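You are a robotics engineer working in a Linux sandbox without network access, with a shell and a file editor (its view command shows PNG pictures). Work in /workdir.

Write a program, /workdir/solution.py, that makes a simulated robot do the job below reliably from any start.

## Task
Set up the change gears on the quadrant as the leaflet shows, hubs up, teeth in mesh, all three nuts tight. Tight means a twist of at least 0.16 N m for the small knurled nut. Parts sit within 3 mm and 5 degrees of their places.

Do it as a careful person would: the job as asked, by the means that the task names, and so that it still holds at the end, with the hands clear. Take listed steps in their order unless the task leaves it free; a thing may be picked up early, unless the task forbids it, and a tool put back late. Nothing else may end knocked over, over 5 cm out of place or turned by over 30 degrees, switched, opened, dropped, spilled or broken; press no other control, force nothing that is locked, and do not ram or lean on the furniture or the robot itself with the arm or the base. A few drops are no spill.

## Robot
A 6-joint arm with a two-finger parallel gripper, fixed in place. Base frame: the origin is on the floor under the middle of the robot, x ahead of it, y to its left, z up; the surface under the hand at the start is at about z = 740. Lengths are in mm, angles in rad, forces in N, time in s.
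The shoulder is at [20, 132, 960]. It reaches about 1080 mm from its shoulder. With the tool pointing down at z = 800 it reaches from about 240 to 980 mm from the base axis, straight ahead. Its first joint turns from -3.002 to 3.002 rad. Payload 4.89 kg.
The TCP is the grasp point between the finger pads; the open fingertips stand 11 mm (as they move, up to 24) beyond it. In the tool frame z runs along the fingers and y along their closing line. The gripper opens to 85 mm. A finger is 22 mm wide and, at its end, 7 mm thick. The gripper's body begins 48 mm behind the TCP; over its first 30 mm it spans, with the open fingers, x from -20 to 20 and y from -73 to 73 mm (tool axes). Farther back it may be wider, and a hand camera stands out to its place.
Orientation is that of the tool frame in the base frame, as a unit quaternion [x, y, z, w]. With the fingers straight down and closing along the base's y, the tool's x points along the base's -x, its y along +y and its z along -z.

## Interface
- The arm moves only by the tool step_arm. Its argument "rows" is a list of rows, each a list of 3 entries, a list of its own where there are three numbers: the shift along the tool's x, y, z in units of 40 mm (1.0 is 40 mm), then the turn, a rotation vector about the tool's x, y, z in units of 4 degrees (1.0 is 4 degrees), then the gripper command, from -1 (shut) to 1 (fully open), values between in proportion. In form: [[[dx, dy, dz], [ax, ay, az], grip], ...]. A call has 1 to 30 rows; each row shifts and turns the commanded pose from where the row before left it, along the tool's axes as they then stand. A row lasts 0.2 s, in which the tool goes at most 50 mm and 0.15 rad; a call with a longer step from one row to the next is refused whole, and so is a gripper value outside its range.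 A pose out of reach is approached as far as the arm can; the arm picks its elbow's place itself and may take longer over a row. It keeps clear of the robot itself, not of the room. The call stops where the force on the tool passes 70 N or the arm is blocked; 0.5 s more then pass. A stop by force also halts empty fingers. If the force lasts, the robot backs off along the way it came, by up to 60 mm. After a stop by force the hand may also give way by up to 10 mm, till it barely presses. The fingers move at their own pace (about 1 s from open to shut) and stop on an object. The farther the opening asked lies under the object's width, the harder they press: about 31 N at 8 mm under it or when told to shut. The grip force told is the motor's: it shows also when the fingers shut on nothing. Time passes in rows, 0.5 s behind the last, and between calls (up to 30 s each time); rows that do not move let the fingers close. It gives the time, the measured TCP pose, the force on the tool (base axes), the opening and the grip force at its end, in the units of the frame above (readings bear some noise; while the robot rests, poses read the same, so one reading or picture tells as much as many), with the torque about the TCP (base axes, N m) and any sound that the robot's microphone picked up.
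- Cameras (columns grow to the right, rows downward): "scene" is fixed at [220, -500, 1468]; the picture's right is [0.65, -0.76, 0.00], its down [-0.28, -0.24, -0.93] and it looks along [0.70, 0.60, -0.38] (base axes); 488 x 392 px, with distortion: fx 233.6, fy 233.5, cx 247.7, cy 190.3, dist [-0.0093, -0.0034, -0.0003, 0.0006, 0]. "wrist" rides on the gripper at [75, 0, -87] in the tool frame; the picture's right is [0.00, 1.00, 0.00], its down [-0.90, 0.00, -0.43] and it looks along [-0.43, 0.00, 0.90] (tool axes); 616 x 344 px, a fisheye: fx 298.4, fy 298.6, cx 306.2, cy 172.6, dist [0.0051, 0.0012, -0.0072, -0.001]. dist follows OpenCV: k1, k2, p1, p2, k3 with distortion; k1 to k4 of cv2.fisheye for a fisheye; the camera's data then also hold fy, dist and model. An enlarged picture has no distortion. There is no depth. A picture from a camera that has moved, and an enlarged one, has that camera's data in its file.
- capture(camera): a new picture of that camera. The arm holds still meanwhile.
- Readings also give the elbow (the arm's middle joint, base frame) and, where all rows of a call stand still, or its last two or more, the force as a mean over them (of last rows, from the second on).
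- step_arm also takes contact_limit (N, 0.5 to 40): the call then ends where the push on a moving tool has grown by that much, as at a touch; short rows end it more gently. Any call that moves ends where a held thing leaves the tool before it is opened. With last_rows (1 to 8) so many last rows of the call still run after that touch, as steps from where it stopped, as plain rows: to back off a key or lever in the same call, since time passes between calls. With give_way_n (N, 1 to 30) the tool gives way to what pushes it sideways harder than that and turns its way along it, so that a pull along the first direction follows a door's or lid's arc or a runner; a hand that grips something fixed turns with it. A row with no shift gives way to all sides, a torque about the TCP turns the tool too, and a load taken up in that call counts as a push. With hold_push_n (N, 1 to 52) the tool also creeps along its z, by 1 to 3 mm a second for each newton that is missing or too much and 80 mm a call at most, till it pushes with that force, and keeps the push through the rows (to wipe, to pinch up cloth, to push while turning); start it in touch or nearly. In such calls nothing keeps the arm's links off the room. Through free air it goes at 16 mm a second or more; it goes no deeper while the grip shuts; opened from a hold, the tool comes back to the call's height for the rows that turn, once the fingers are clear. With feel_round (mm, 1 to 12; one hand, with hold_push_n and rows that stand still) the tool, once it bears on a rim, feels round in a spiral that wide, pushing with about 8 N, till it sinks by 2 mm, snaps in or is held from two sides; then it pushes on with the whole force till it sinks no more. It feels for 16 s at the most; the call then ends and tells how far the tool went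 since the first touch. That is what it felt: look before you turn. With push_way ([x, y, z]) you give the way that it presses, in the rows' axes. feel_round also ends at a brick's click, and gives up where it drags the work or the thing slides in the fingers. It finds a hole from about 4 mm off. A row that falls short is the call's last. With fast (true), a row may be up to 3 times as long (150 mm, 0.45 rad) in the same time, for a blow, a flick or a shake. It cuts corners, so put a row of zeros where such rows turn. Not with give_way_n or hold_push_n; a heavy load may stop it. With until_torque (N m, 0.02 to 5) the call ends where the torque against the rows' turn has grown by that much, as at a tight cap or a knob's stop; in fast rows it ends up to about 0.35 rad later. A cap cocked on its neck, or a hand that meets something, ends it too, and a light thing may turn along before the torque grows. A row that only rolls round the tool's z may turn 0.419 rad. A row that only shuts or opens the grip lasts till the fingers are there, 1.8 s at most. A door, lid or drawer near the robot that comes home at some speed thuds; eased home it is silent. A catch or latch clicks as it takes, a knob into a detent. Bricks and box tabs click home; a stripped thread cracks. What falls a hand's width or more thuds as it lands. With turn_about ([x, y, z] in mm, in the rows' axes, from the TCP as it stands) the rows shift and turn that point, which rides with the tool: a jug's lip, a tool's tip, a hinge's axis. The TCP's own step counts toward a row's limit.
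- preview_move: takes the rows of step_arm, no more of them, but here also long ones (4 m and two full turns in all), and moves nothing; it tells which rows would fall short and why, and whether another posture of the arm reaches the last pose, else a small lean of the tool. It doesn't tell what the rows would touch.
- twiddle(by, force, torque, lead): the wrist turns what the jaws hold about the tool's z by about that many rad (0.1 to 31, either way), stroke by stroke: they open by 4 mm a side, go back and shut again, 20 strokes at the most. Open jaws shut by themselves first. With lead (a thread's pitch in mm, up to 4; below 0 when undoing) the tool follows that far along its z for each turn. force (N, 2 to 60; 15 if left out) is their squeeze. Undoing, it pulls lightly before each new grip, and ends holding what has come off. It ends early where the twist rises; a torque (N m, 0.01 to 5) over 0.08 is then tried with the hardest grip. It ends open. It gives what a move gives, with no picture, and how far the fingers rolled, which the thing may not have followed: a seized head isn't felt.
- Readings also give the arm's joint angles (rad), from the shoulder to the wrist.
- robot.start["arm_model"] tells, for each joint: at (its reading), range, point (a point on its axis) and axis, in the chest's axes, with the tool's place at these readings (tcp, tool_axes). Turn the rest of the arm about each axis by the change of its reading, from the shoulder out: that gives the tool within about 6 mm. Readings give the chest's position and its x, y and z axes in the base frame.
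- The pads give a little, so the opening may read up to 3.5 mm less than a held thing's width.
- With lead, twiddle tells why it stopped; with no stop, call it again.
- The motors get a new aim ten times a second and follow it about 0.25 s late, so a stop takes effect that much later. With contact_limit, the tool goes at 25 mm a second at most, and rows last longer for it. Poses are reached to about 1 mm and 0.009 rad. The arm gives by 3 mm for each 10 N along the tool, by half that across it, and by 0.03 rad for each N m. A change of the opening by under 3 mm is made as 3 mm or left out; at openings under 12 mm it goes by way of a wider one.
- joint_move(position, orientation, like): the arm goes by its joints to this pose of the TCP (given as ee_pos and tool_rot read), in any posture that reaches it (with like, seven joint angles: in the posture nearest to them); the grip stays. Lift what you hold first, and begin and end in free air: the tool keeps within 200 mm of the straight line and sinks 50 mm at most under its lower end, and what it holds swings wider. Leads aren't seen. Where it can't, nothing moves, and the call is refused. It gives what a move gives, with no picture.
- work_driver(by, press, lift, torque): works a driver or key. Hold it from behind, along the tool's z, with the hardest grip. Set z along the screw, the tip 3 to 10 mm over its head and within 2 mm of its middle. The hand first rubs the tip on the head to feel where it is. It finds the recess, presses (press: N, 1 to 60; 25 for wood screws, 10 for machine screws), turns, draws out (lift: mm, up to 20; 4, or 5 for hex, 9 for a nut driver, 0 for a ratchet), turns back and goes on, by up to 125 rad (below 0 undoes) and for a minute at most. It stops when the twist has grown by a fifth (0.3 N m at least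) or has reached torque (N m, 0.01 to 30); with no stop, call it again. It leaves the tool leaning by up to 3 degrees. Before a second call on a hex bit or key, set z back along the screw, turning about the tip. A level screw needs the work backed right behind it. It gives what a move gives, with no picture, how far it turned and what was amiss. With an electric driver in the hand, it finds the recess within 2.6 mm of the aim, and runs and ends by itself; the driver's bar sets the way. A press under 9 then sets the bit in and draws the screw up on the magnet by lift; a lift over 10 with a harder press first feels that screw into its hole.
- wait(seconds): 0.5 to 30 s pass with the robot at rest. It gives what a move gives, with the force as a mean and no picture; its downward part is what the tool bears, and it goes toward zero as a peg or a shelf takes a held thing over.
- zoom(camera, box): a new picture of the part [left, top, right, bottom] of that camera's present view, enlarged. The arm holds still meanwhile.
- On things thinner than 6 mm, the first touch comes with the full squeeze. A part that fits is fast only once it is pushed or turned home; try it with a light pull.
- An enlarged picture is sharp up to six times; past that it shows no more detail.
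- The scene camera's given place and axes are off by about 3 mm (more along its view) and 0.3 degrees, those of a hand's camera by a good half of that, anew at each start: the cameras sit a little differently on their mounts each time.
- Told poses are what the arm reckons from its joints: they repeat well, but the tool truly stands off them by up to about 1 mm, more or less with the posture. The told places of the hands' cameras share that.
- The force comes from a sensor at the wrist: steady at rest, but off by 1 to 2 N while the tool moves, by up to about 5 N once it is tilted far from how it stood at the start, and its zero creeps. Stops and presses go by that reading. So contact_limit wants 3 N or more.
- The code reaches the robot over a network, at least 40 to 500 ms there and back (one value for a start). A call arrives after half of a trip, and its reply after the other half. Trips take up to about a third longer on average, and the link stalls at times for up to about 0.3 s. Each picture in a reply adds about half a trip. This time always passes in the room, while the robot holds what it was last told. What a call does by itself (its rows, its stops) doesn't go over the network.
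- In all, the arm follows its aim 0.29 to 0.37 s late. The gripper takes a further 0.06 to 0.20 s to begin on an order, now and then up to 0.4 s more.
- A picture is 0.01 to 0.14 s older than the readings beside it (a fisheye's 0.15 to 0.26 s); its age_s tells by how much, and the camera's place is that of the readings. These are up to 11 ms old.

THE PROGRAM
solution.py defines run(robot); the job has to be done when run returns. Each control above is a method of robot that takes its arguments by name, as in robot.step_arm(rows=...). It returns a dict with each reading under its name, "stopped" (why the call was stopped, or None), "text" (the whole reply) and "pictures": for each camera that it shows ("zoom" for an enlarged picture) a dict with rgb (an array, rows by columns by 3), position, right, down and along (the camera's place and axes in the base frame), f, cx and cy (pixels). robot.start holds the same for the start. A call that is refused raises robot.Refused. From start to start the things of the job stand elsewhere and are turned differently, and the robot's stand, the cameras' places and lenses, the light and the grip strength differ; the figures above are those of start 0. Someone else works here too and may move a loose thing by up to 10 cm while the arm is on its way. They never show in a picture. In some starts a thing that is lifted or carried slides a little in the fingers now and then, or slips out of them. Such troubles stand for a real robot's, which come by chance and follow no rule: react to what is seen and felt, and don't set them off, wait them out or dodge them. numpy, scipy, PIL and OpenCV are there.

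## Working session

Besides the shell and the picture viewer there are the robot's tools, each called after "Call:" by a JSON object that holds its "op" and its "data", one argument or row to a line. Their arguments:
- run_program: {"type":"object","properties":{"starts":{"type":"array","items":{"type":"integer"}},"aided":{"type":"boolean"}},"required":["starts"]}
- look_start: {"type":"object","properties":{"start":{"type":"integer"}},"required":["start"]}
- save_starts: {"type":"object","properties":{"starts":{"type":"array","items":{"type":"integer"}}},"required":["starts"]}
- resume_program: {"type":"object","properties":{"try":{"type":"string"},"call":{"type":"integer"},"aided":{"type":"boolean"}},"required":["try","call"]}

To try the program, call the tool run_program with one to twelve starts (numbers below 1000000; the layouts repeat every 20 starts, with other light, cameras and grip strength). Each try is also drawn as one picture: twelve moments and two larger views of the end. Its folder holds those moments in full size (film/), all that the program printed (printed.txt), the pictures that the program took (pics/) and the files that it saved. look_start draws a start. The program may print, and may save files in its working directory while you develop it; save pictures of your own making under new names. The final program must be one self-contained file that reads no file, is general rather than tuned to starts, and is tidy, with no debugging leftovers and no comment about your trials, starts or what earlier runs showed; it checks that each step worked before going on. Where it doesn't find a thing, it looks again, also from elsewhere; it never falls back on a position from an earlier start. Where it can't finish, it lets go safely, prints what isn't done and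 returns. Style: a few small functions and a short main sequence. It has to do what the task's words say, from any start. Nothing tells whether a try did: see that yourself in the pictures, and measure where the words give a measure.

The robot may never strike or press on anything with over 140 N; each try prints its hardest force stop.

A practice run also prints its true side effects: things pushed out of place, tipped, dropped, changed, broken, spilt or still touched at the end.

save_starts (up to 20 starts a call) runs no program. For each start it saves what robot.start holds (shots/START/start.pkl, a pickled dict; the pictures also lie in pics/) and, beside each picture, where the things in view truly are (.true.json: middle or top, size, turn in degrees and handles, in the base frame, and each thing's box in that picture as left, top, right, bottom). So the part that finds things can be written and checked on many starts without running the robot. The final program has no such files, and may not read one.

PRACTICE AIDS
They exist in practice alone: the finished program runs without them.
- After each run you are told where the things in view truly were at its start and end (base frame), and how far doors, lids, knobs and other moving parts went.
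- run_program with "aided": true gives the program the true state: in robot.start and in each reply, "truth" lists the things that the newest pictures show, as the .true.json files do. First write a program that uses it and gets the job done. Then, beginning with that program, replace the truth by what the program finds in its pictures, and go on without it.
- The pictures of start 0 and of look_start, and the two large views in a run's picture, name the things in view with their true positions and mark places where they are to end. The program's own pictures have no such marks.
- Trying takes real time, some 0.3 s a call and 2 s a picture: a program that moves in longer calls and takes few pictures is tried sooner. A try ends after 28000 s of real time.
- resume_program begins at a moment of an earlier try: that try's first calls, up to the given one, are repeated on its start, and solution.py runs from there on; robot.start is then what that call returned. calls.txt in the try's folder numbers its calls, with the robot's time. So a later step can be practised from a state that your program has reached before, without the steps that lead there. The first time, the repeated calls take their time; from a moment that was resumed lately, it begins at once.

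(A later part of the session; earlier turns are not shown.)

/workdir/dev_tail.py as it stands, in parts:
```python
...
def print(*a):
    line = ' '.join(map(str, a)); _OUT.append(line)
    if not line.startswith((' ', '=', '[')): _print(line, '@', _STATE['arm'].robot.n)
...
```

Call:
{"op": "run_program", "data": {
  "starts": [155,156,157,158,159,160,161,162,163,164,165,166]
}}

```text
start 155: the program ran to its end; ended at 1325 s after 343 calls; force stops 0; side effects: none; picture: runs/040_start155/film.png
truly, at the start (base frame, mm): keyed sleeve middle [653.0, -506.0, 764.0], turned -64.0 degrees; bright steel gear middle [923.0, -264.0, 751.0], turned 94.0 degrees; black keyed gear middle [829.0, -385.0, 751.0], turned -16.0 degrees; bronze keyed gear middle [603.0, -235.0, 751.0], turned 179.0 degrees; brown fibre gear middle [839.0, -7.0, 751.0], turned 3.0 degrees; small knurled nut middle [790.0, -466.0, 746.0], turned 139.0 degrees; small knurled nut middle [543.0, -407.0, 746.0], turned -48.0 degrees; small knurled nut middle [529.0, -346.0, 746.0], turned 33.0 degrees
truly, at the end (base frame, mm): bright steel gear middle [733.0, -285.0, 779.0], turned 65.0 degrees; black keyed gear middle [707.0, -339.0, 779.0], turned -61.0 degrees; bronze keyed gear middle [707.0, -339.0, 801.0], turned -61.0 degrees; brown fibre gear middle [654.0, -367.0, 801.0], turned -42.0 degrees; small knurled nut middle [653.0, -367.0, 819.0], turned 148.0 degrees; small knurled nut middle [707.0, -339.0, 819.0], turned -31.0 degrees; small knurled nut middle [733.0, -285.0, 797.0], turned 61.0 degrees; leaflet middle [894.0, -590.0, 873.0], turned -142.0 degrees
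steel gear: it has been moved
steel gear: the arm did not get through (stopped in row 5: the held thing left the tool; the commanded pose is now the measured one)
The gears are set up.

start 156: the program ran to its end; ended at 1293 s after 308 calls; force stops 0; side effects: none; picture: runs/040_start156/film.png
truly, at the start (base frame, mm): keyed sleeve middle [814.0, -212.0, 764.0], turned -92.0 degrees; bright steel gear middle [782.0, -461.0, 751.0], turned 50.0 degrees; black keyed gear middle [556.0, -511.0, 751.0], turned 91.0 degrees; bronze keyed gear middle [936.0, -150.0, 751.0], turned -47.0 degrees; brown fibre gear middle [879.0, -274.0, 751.0], turned -46.0 degrees; small knurled nut middle [677.0, -244.0, 746.0], turned 111.0 degrees; small knurled nut middle [667.0, -627.0, 746.0], turned 148.0 degrees; small knurled nut middle [608.0, -235.0, 746.0], turned -172.0 degrees
truly, at the end (base frame, mm): bright steel gear middle [732.0, -285.0, 779.0], turned 30.0 degrees; black keyed gear middle [707.0, -339.0, 779.0], turned -67.0 degrees; bronze keyed gear middle [707.0, -339.0, 801.0], turned -66.0 degrees; brown fibre gear middle [653.0, -367.0, 801.0], turned -66.0 degrees; small knurled nut middle [733.0, -285.0, 797.0], turned 114.0 degrees; small knurled nut middle [653.0, -367.0, 819.0], turned 160.0 degrees; small knurled nut middle [707.0, -339.0, 819.0], turned -165.0 degrees; leaflet middle [942.0, -539.0, 873.0], turned -140.0 degrees
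steel gear: the grip missed it
The gears are set up.

start 157: the program ran to its end; ended at 1177 s after 322 calls; force stops 0; side effects: none; picture: runs/040_start157/film.png
truly, at the start (base frame, mm): keyed sleeve middle [640.0, 393.0, 764.0], turned 12.0 degrees; bright steel gear middle [757.0, 364.0, 751.0], turned 151.0 degrees; black keyed gear middle [629.0, 39.0, 751.0], turned 43.0 degrees; bronze keyed gear middle [468.0, 563.0, 751.0], turned -152.0 degrees; brown fibre gear middle [465.0, 402.0, 751.0], turned 141.0 degrees; small knurled nut middle [773.0, 257.0, 746.0], turned -167.0 degrees; small knurled nut middle [638.0, -161.0, 746.0], turned 153.0 degrees; small knurled nut middle [764.0, 189.0, 746.0], turned 47.0 degrees
truly, at the end (base frame, mm): bright steel gear middle [619.0, 267.0, 779.0], turned 125.0 degrees; black keyed gear middle [640.0, 210.0, 779.0], turned -5.0 degrees; bronze keyed gear middle [640.0, 210.0, 801.0], turned -4.0 degrees; brown fibre gear middle [622.0, 153.0, 801.0], turned 96.0 degrees; small knurled nut middle [640.0, 210.0, 819.0], turned -158.0 degrees; small knurled nut middle [621.0, 153.0, 819.0], turned -176.0 degrees; small knurled nut middle [619.0, 267.0, 797.0], turned 59.0 degrees; leaflet middle [945.0, 250.0, 873.0], turned -91.0 degrees
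The gears are set up.

start 158: the program ran to its end; ended at 1206 s after 310 calls; force stops 0; side effects: none; picture: runs/040_start158/film.png
truly, at the start (base frame, mm): keyed sleeve middle [620.0, 573.0, 764.0], turned 178.0 degrees; bright steel gear middle [572.0, 359.0, 751.0], turned -98.0 degrees; black keyed gear middle [640.0, 0.0, 751.0], turned -46.0 degrees; bronze keyed gear middle [759.0, 197.0, 751.0], turned 30.0 degrees; brown fibre gear middle [765.0, 428.0, 751.0], turned -47.0 degrees; small knurled nut middle [666.0, 380.0, 746.0], turned 141.0 degrees; small knurled nut middle [702.0, 260.0, 746.0], turned 139.0 degrees; small knurled nut middle [607.0, -96.0, 746.0], turned -38.0 degrees; leaflet middle [953.0, 264.0, 873.0], turned -90.0 degrees
truly, at the end (base frame, mm): bright steel gear middle [619.0, 267.0, 779.0], turned -130.0 degrees; black keyed gear middle [640.0, 210.0, 779.0], turned 175.0 degrees; bronze keyed gear middle [640.0, 210.0, 801.0], turned 174.0 degrees; brown fibre gear middle [622.0, 153.0, 801.0], turned -83.0 degrees; small knurled nut middle [621.0, 153.0, 819.0], turned 119.0 degrees; small knurled nut middle [640.0, 210.0, 819.0], turned 146.0 degrees; small knurled nut middle [619.0, 267.0, 797.0], turned -1.0 degrees; leaflet middle [953.0, 264.0, 873.0], turned -90.0 degrees
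first nut: it has been moved
The gears are set up.

start 159: the program ran to its end; ended at 1192 s after 320 calls; force stops 0; side effects: none; picture: runs/040_start159/film.png
truly, at the start (base frame, mm): keyed sleeve middle [713.0, 398.0, 764.0], turned -171.0 degrees; bright steel gear middle [543.0, 538.0, 751.0], turned 44.0 degrees; black keyed gear middle [782.0, 78.0, 751.0], turned 163.0 degrees; bronze keyed gear middle [762.0, 284.0, 751.0], turned -139.0 degrees; brown fibre gear middle [662.0, 517.0, 751.0], turned -14.0 degrees; small knurled nut middle [702.0, -110.0, 746.0], turned -137.0 degrees; small knurled nut middle [527.0, 263.0, 746.0], turned 136.0 degrees; small knurled nut middle [741.0, 166.0, 746.0], turned -160.0 degrees
truly, at the end (base frame, mm): bright steel gear middle [619.0, 317.0, 779.0], turned -5.0 degrees; black keyed gear middle [640.0, 260.0, 779.0], turned -178.0 degrees; bronze keyed gear middle [640.0, 260.0, 801.0], turned -179.0 degrees; brown fibre gear middle [622.0, 203.0, 801.0], turned -24.0 degrees; small knurled nut middle [640.0, 260.0, 819.0], turned -103.0 degrees; small knurled nut middle [621.0, 203.0, 819.0], turned 129.0 degrees; small knurled nut middle [619.0, 317.0, 797.0], turned -133.0 degrees; leaflet middle [957.0, 255.0, 873.0], turned -89.0 degrees
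bronze gear: the arm did not get through (stopped in row 5: the held thing left the tool; the commanded pose is now the measured one)
The gears are set up.

start 160: the program ran to its end; ended at 1617 s after 445 calls; force stops 0; side effects: none; picture: runs/040_start160/film.png
truly, at the start (base frame, mm): keyed sleeve middle [557.0, 531.0, 764.0], turned -141.0 degrees; bright steel gear middle [748.0, 425.0, 751.0], turned -160.0 degrees; black keyed gear middle [697.0, 169.0, 751.0], turned 24.0 degrees; bronze keyed gear middle [548.0, 142.0, 751.0], turned 32.0 degrees; brown fibre gear middle [441.0, 611.0, 751.0], turned -63.0 degrees; small knurled nut middle [474.0, 113.0, 746.0], turned -73.0 degrees; small knurled nut middle [699.0, 31.0, 746.0], turned -20.0 degrees; small knurled nut middle [651.0, 39.0, 746.0], turned 99.0 degrees
truly, at the end (base frame, mm): bright steel gear middle [570.0, 367.0, 779.0], turned -130.0 degrees; black keyed gear middle [590.0, 310.0, 779.0], turned -135.0 degrees; bronze keyed gear middle [590.0, 310.0, 801.0], turned -135.0 degrees; brown fibre gear middle [571.0, 253.0, 801.0], turned -90.0 degrees; small knurled nut middle [590.0, 310.0, 819.0], turned -40.0 degrees; small knurled nut middle [571.0, 253.0, 819.0], turned 16.0 degrees; small knurled nut middle [569.0, 367.0, 797.0], turned 146.0 degrees; leaflet middle [914.0, 287.0, 873.0], turned -91.0 degrees
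sleeve: the arm did not get through (stopped in row 5: the held thing left the tool; the commanded pose is now the measured one)
sleeve: the arm did not get through (stopped in row 7: the held thing left the tool; the commanded pose is now the measured one)
sleeve: the arm did not get through (stopped in row 11: the held thing left the tool; the commanded pose is now the measured one)
first nut: the arm did not get through (stopped in row 5: the held thing left the tool; the commanded pose is now the measured one)
The gears are set up.

start 161: the program ran to its end; ended at 1288 s after 325 calls; force stops 0; side effects: none; picture: runs/040_start161/film.png
truly, at the start (base frame, mm): keyed sleeve middle [821.0, -408.0, 764.0], turned 4.0 degrees; bright steel gear middle [859.0, -203.0, 751.0], turned 82.0 degrees; black keyed gear middle [576.0, -212.0, 751.0], turned 24.0 degrees; bronze keyed gear middle [1066.0, -161.0, 751.0], turned 135.0 degrees; brown fibre gear middle [874.0, 38.0, 751.0], turned -26.0 degrees; small knurled nut middle [717.0, -429.0, 746.0], turned -143.0 degrees; small knurled nut middle [644.0, -272.0, 746.0], turned -148.0 degrees; small knurled nut middle [564.0, -401.0, 746.0], turned -55.0 degrees
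truly, at the end (base frame, mm): bright steel gear middle [733.0, -285.0, 779.0], turned 51.0 degrees; black keyed gear middle [708.0, -340.0, 779.0], turned -21.0 degrees; bronze keyed gear middle [707.0, -340.0, 801.0], turned -20.0 degrees; brown fibre gear middle [654.0, -367.0, 801.0], turned -72.0 degrees; small knurled nut middle [733.0, -285.0, 797.0], turned -106.0 degrees; small knurled nut middle [653.0, -367.0, 819.0], turned -130.0 degrees; small knurled nut middle [707.0, -339.0, 819.0], turned -81.0 degrees; leaflet middle [880.0, -608.0, 873.0], turned -132.0 degrees
steel gear: the arm did not get through (stopped in row 4: the held thing left the tool; the commanded pose is now the measured one)
The gears are set up.

start 162: the program ran to its end; ended at 1194 s after 317 calls; force stops 0; side effects: none; picture: runs/040_start162/film.png
truly, at the start (base frame, mm): keyed sleeve middle [527.0, -490.0, 764.0], turned -33.0 degrees; bright steel gear middle [726.0, -287.0, 751.0], turned 134.0 degrees; black keyed gear middle [518.0, -645.0, 751.0], turned -41.0 degrees; bronze keyed gear middle [894.0, -347.0, 751.0], turned -95.0 degrees; brown fibre gear middle [908.0, -206.0, 751.0], turned 18.0 degrees; small knurled nut middle [545.0, -335.0, 746.0], turned 156.0 degrees; small knurled nut middle [582.0, -386.0, 746.0], turned -119.0 degrees; small knurled nut middle [452.0, -546.0, 746.0], turned 117.0 degrees
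truly, at the end (base frame, mm): bright steel gear middle [697.0, -391.0, 779.0], turned 115.0 degrees; black keyed gear middle [672.0, -446.0, 779.0], turned -33.0 degrees; bronze keyed gear middle [672.0, -446.0, 801.0], turned -33.0 degrees; brown fibre gear middle [618.0, -473.0, 801.0], turned -20.0 degrees; small knurled nut middle [697.0, -391.0, 797.0], turned 159.0 degrees; small knurled nut middle [672.0, -446.0, 819.0], turned -121.0 degrees; small knurled nut middle [618.0, -473.0, 819.0], turned 129.0 degrees; leaflet middle [800.0, -686.0, 873.0], turned -121.0 degrees
black gear: the arm did not get through (stopped in row 9: the held thing left the tool; the commanded pose is now the measured one)
The gears are set up.

start 163: the program ran to its end; ended at 1365 s after 356 calls; force stops 0; side effects: none; picture: runs/040_start163/film.png
truly, at the start (base frame, mm): keyed sleeve middle [1003.0, -226.0, 764.0], turned 25.0 degrees; bright steel gear middle [940.0, -87.0, 751.0], turned 157.0 degrees; black keyed gear middle [620.0, -447.0, 751.0], turned -81.0 degrees; bronze keyed gear middle [853.0, -149.0, 751.0], turned -54.0 degrees; brown fibre gear middle [603.0, -136.0, 751.0], turned -83.0 degrees; small knurled nut middle [530.0, -550.0, 746.0], turned -177.0 degrees; small knurled nut middle [529.0, -412.0, 746.0], turned 115.0 degrees; small knurled nut middle [785.0, -333.0, 746.0], turned -63.0 degrees
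truly, at the end (base frame, mm): bright steel gear middle [697.0, -249.0, 779.0], turned 105.0 degrees; black keyed gear middle [672.0, -304.0, 779.0], turned -17.0 degrees; bronze keyed gear middle [672.0, -304.0, 801.0], turned -17.0 degrees; brown fibre gear middle [618.0, -331.0, 801.0], turned -109.0 degrees; small knurled nut middle [618.0, -331.0, 819.0], turned -143.0 degrees; small knurled nut middle [672.0, -304.0, 819.0], turned 129.0 degrees; small knurled nut middle [697.0, -249.0, 797.0], turned -41.0 degrees; leaflet middle [868.0, -518.0, 873.0], turned -139.0 degrees
steel gear: it has been moved
The gears are set up.

start 164: the program ran to its end; ended at 1137 s after 301 calls; force stops 0; side effects: none; picture: runs/040_start164/film.png
truly, at the start (base frame, mm): keyed sleeve middle [730.0, -135.0, 764.0], turned -170.0 degrees; bright steel gear middle [631.0, -289.0, 751.0], turned 31.0 degrees; black keyed gear middle [459.0, -427.0, 751.0], turned 102.0 degrees; bronze keyed gear middle [869.0, -238.0, 751.0], turned -50.0 degrees; brown fibre gear middle [823.0, -85.0, 751.0], turned 89.0 degrees; small knurled nut middle [656.0, -216.0, 746.0], turned -156.0 degrees; small knurled nut middle [678.0, -443.0, 746.0], turned 9.0 degrees; small knurled nut middle [660.0, -682.0, 746.0], turned 128.0 degrees
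truly, at the end (base frame, mm): bright steel gear middle [697.0, -320.0, 779.0], turned 15.0 degrees; black keyed gear middle [672.0, -374.0, 779.0], turned 163.0 degrees; bronze keyed gear middle [672.0, -375.0, 801.0], turned 163.0 degrees; brown fibre gear middle [618.0, -403.0, 801.0], turned 54.0 degrees; small knurled nut middle [672.0, -375.0, 819.0], turned -170.0 degrees; small knurled nut middle [697.0, -320.0, 797.0], turned 32.0 degrees; small knurled nut middle [618.0, -402.0, 819.0], turned 135.0 degrees; leaflet middle [934.0, -511.0, 873.0], turned -131.0 degrees
The gears are set up.

start 165: the program ran to its end; ended at 1180 s after 311 calls; force stops 0; side effects: none; picture: runs/040_start165/film.png
truly, at the start (base frame, mm): keyed sleeve middle [535.0, -204.0, 764.0], turned 115.0 degrees; bright steel gear middle [790.0, -411.0, 751.0], turned -95.0 degrees; black keyed gear middle [484.0, -537.0, 751.0], turned -10.0 degrees; bronze keyed gear middle [639.0, -204.0, 751.0], turned -71.0 degrees; brown fibre gear middle [955.0, -228.0, 751.0], turned 149.0 degrees; small knurled nut middle [557.0, -405.0, 746.0], turned 152.0 degrees; small knurled nut middle [647.0, -483.0, 746.0], turned 99.0 degrees; small knurled nut middle [747.0, -482.0, 746.0], turned -119.0 degrees
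truly, at the end (base frame, mm): bright steel gear middle [733.0, -285.0, 779.0], turned -110.0 degrees; black keyed gear middle [707.0, -340.0, 779.0], turned 116.0 degrees; bronze keyed gear middle [707.0, -340.0, 801.0], turned 116.0 degrees; brown fibre gear middle [654.0, -367.0, 801.0], turned 121.0 degrees; small knurled nut middle [707.0, -339.0, 819.0], turned 128.0 degrees; small knurled nut middle [733.0, -285.0, 797.0], turned 104.0 degrees; small knurled nut middle [653.0, -367.0, 819.0], turned -137.0 degrees; leaflet middle [822.0, -643.0, 873.0], turned -142.0 degrees
The gears are set up.

start 166: the program ran to its end; ended at 1239 s after 319 calls; force stops 0; side effects: none; picture: runs/040_start166/film.png
truly, at the start (base frame, mm): keyed sleeve middle [647.0, 408.0, 764.0], turned 14.0 degrees; bright steel gear middle [579.0, 411.0, 751.0], turned -92.0 degrees; black keyed gear middle [777.0, -27.0, 751.0], turned -177.0 degrees; bronze keyed gear middle [758.0, 345.0, 751.0], turned -117.0 degrees; brown fibre gear middle [678.0, 495.0, 751.0], turned -178.0 degrees; small knurled nut middle [722.0, 279.0, 746.0], turned 23.0 degrees; small knurled nut middle [508.0, -17.0, 746.0], turned -105.0 degrees; small knurled nut middle [785.0, 116.0, 746.0], turned -159.0 degrees
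truly, at the end (base frame, mm): bright steel gear middle [619.0, 267.0, 779.0], turned -130.0 degrees; black keyed gear middle [640.0, 210.0, 779.0], turned 5.0 degrees; bronze keyed gear middle [640.0, 210.0, 801.0], turned 5.0 degrees; brown fibre gear middle [622.0, 153.0, 801.0], turned 145.0 degrees; small knurled nut middle [619.0, 267.0, 797.0], turned 35.0 degrees; small knurled nut middle [621.0, 153.0, 819.0], turned -89.0 degrees; small knurled nut middle [640.0, 210.0, 819.0], turned -155.0 degrees; leaflet middle [962.0, 247.0, 873.0], turned -91.0 degrees
black gear: it has been moved
The gears are set up.
```

```bash
cd /workdir && cmp solution.py runs/040_start166/solution.py && echo same file; for s in $(seq 155 166); do echo -n "$s: "; awk '$4=="twiddle"{n++; last=NR} last && NR-last>2 && n{printf "%d ", n; n=0} END{printf "| "}' runs/040_start$s/calls.txt; done; echo; cat runs/040_*/printed.txt | grep -c "left the tool"; grep -l "left the tool" runs/040_*/printed.txt | wc -l
python3 - <<'E'
import numpy as np, cv2
# true end (x, y, turn) of steel, black, bronze, brown, as told after the run
T={155:[(733,-285,65),(707,-339,-61),(707,-339,-61),(654,-367,-42)],156:[(732,-285,30),(707,-339,-67),(707,-339,-66),(653,-367,-66)],
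157:[(619,267,125),(640,210,-5),(640,210,-4),(622,153,96)],158:[(619,267,-130),(640,210,175),(640,210,174),(622,153,-83)],
159:[(619,317,-5),(640,260,-178),(640,260,-179),(622,203,-24)],160:[(570,367,-130),(590,310,-135),(590,310,-135),(571,253,-90)],
161:[(733,-285,51),(708,-340,-21),(707,-340,-20),(654,-367,-72)],162:[(697,-391,115),(672,-446,-33),(672,-446,-33),(618,-473,-20)],
163:[(697,-249,105),(672,-304,-17),(672,-304,-17),(618,-331,-109)],164:[(697,-320,15),(672,-374,163),(672,-375,163),(618,-403,54)],
165:[(733,-285,-110),(707,-340,116),(707,-340,116),(654,-367,121)],166:[(619,267,-130),(640,210,5),(640,210,5),(622,153,145)]}
def ph(a,na,b,nb):
    l=np.degrees(np.arctan2(b[1]-a[1],b[0]-a[0])); e=(na*(a[2]-l)+nb*(b[2]-l-180))%360-180
    return round(e/360,2), round(float(np.hypot(b[0]-a[0],b[1]-a[1])),1)
for s,g in T.items(): print(s,ph(g[0],24,g[1],36),ph(g[2],20,g[3],40))
ims=[]
for s in T:
    im=cv2.imread(f'runs/040_start{s}/film.png')[630:830,800:1100]; ims.append(cv2.resize(im,None,fx=1.3,fy=1.3))
cv2.imwrite('v/a.png',np.vstack([np.hstack(ims[i:i+4]) for i in (0,4,8)]))
E
ls runs/040_start160/pics/*zoom.png | wc -l; grep -n "#" solution.py | grep -v "# ---" | cut -c1-150
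```

```text
same file
155: 5 7 5 | 156: 5 5 5 | 157: 5 5 5 | 158: 5 5 5 | 159: 5 5 5 | 160: 5 5 5 | 161: 5 5 5 | 162: 5 5 5 | 163: 5 5 5 | 164: 5 5 5 | 165: 5 5 5 | 166: 5 5 5 | 
8
5
155 (np.float64(0.02), 59.9) (np.float64(-0.2), 59.9)
156 (np.float64(-0.06), 59.5) (np.float64(-0.07), 60.8)
157 (np.float64(-0.04), 60.7) (np.float64(-0.13), 59.8)
158 (np.float64(-0.04), 60.7) (np.float64(-0.13), 59.8)
159 (np.float64(-0.0), 60.7) (np.float64(-0.19), 59.8)
160 (np.float64(0.11), 60.4) (np.float64(0.07), 60.1)
161 (np.float64(-0.13), 60.4) (np.float64(-0.11), 59.5)
162 (np.float64(-0.06), 60.4) (np.float64(0.02), 60.4)
163 (np.float64(-0.13), 60.4) (np.float64(0.02), 60.4)
164 (np.float64(-0.06), 59.5) (np.float64(-0.01), 60.8)
165 (np.float64(-0.02), 60.8) (np.float64(-0.11), 59.5)
166 (np.float64(-0.04), 60.7) (np.float64(-0.19), 59.8)
101
53:# edges and key: rows of point and tangent; solids: upright cylinders (x, y, radius, bottom, top);
54:# order: how often the edges repeat in a turn (0: round); grip: width and height of the fingertips;
55:# least: the lowest score that counts as a match.
115:TOOTH = [(-2.6, 1.55), (-1.0, 1.5), (0.5, 1.15), (2.0, 0.47)]    # over the pitch circle, half width
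116:STUDS = [(-56.7, -20.6, 28, 65), (0, 0, 24, 87), (57.4, -18.6, 50, 87)]    # x, y, seat, tip
117:LYING = frame((-24, 0, 14.2), (0, 95 * DEG, 0))    # the sleeve's own pose when it has fallen over
302:BASE = np.array([60.0, 0.0, 960.0])    # where the first two joint axes cross
304:TIPS = 23.4                            # fingertips beyond the TCP while they hold a part
375:            if self.reply["stopped"]:    # the commanded pose stays on the way, as far as the tool got
439:FLAT = (1.5, 1.5, 0.25, 0.002, 0.002, 0.05)    # how far a search may be off for a part on the bench,
440:LEVEL = (1.5, 1.5, 3, 0.002, 0.002, 0.05)      # on a stud,
441:ASKEW = (2, 2, 3, 0.06, 0.06, 0.05)            # lying anyhow
442:HELD = (2, 2, 2, 0.03, 0.03, 0.03)             # and in the hand
452:        self.kinds, self.ghosts = PARTS, []    # what to look for, and matches that proved false
454:        self.clear_z = self.z + 135    # at this height the empty hand passes over the studs
631:PLAY = 11    # how much wider than a part the fingers open
664:        on_key = 60 * max(0, abs(np.sin(turn)) - 0.4) * (model is SLEEVE)    # its key stays between the pads
787:# key: the fitted part whose key this one follows; mate: the gear it meshes with
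798:TORQUES = [0.25] * 6 + [0.21, 0.21, 0.18, 0.18, 0.17]    # weak fingers slip first; then a lower twist is confirmed
882:            if again and not thing and other.name in (step.key, step.mate):    # they may have been turned
```

View /workdir/v/a.png

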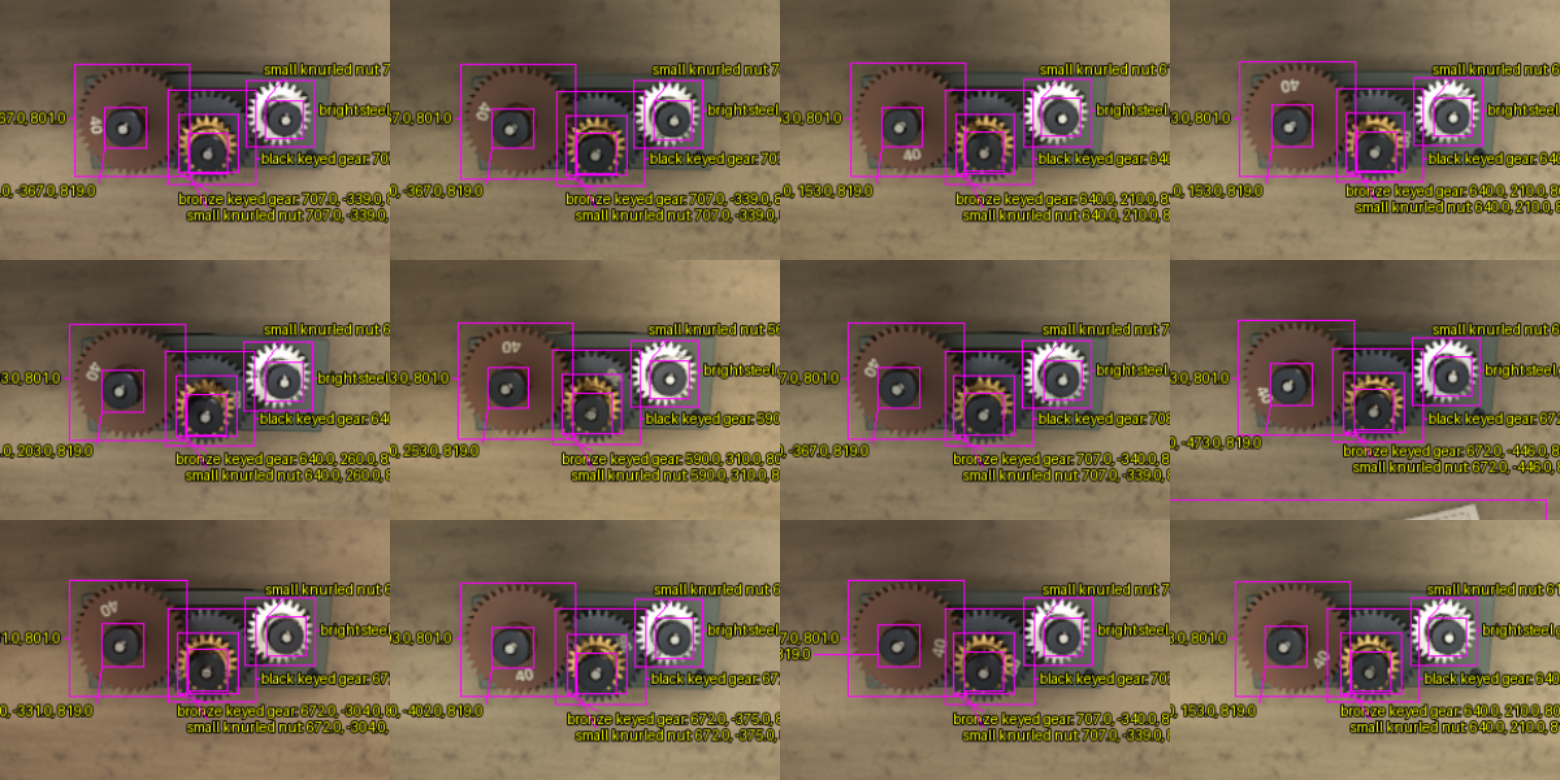

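```bash
cd /workdir && wc -l solution.py && python3 -m py_compile solution.py && echo compiles && grep -nE "open\(|pickle|np\.load|imread|imwrite|truth" solution.py; ls -d */ | head -30; find . -path '*040*' -name 'solution.py' | head -3 | while read f; do cmp solution.py "$f" && echo "same as $f"; done
```

```text
960 solution.py
compiles
396:    def open(self, width):
485:    arm.open(width)
681:    arm.open(model.grip[0] + PLAY)
692:    arm.open(0)
729:    arm.open(min(arm.width + 12, 85))
900:    arm.open(38)
955:        arm.open(85)
__pycache__/
pics/
runs/
shots/
src/
src_old1/
src_old2/
src_old3/
start0/
v/
same as ./runs/040_start160/solution.py
same as ./runs/040_start164/solution.py
same as ./runs/040_start156/solution.py
```

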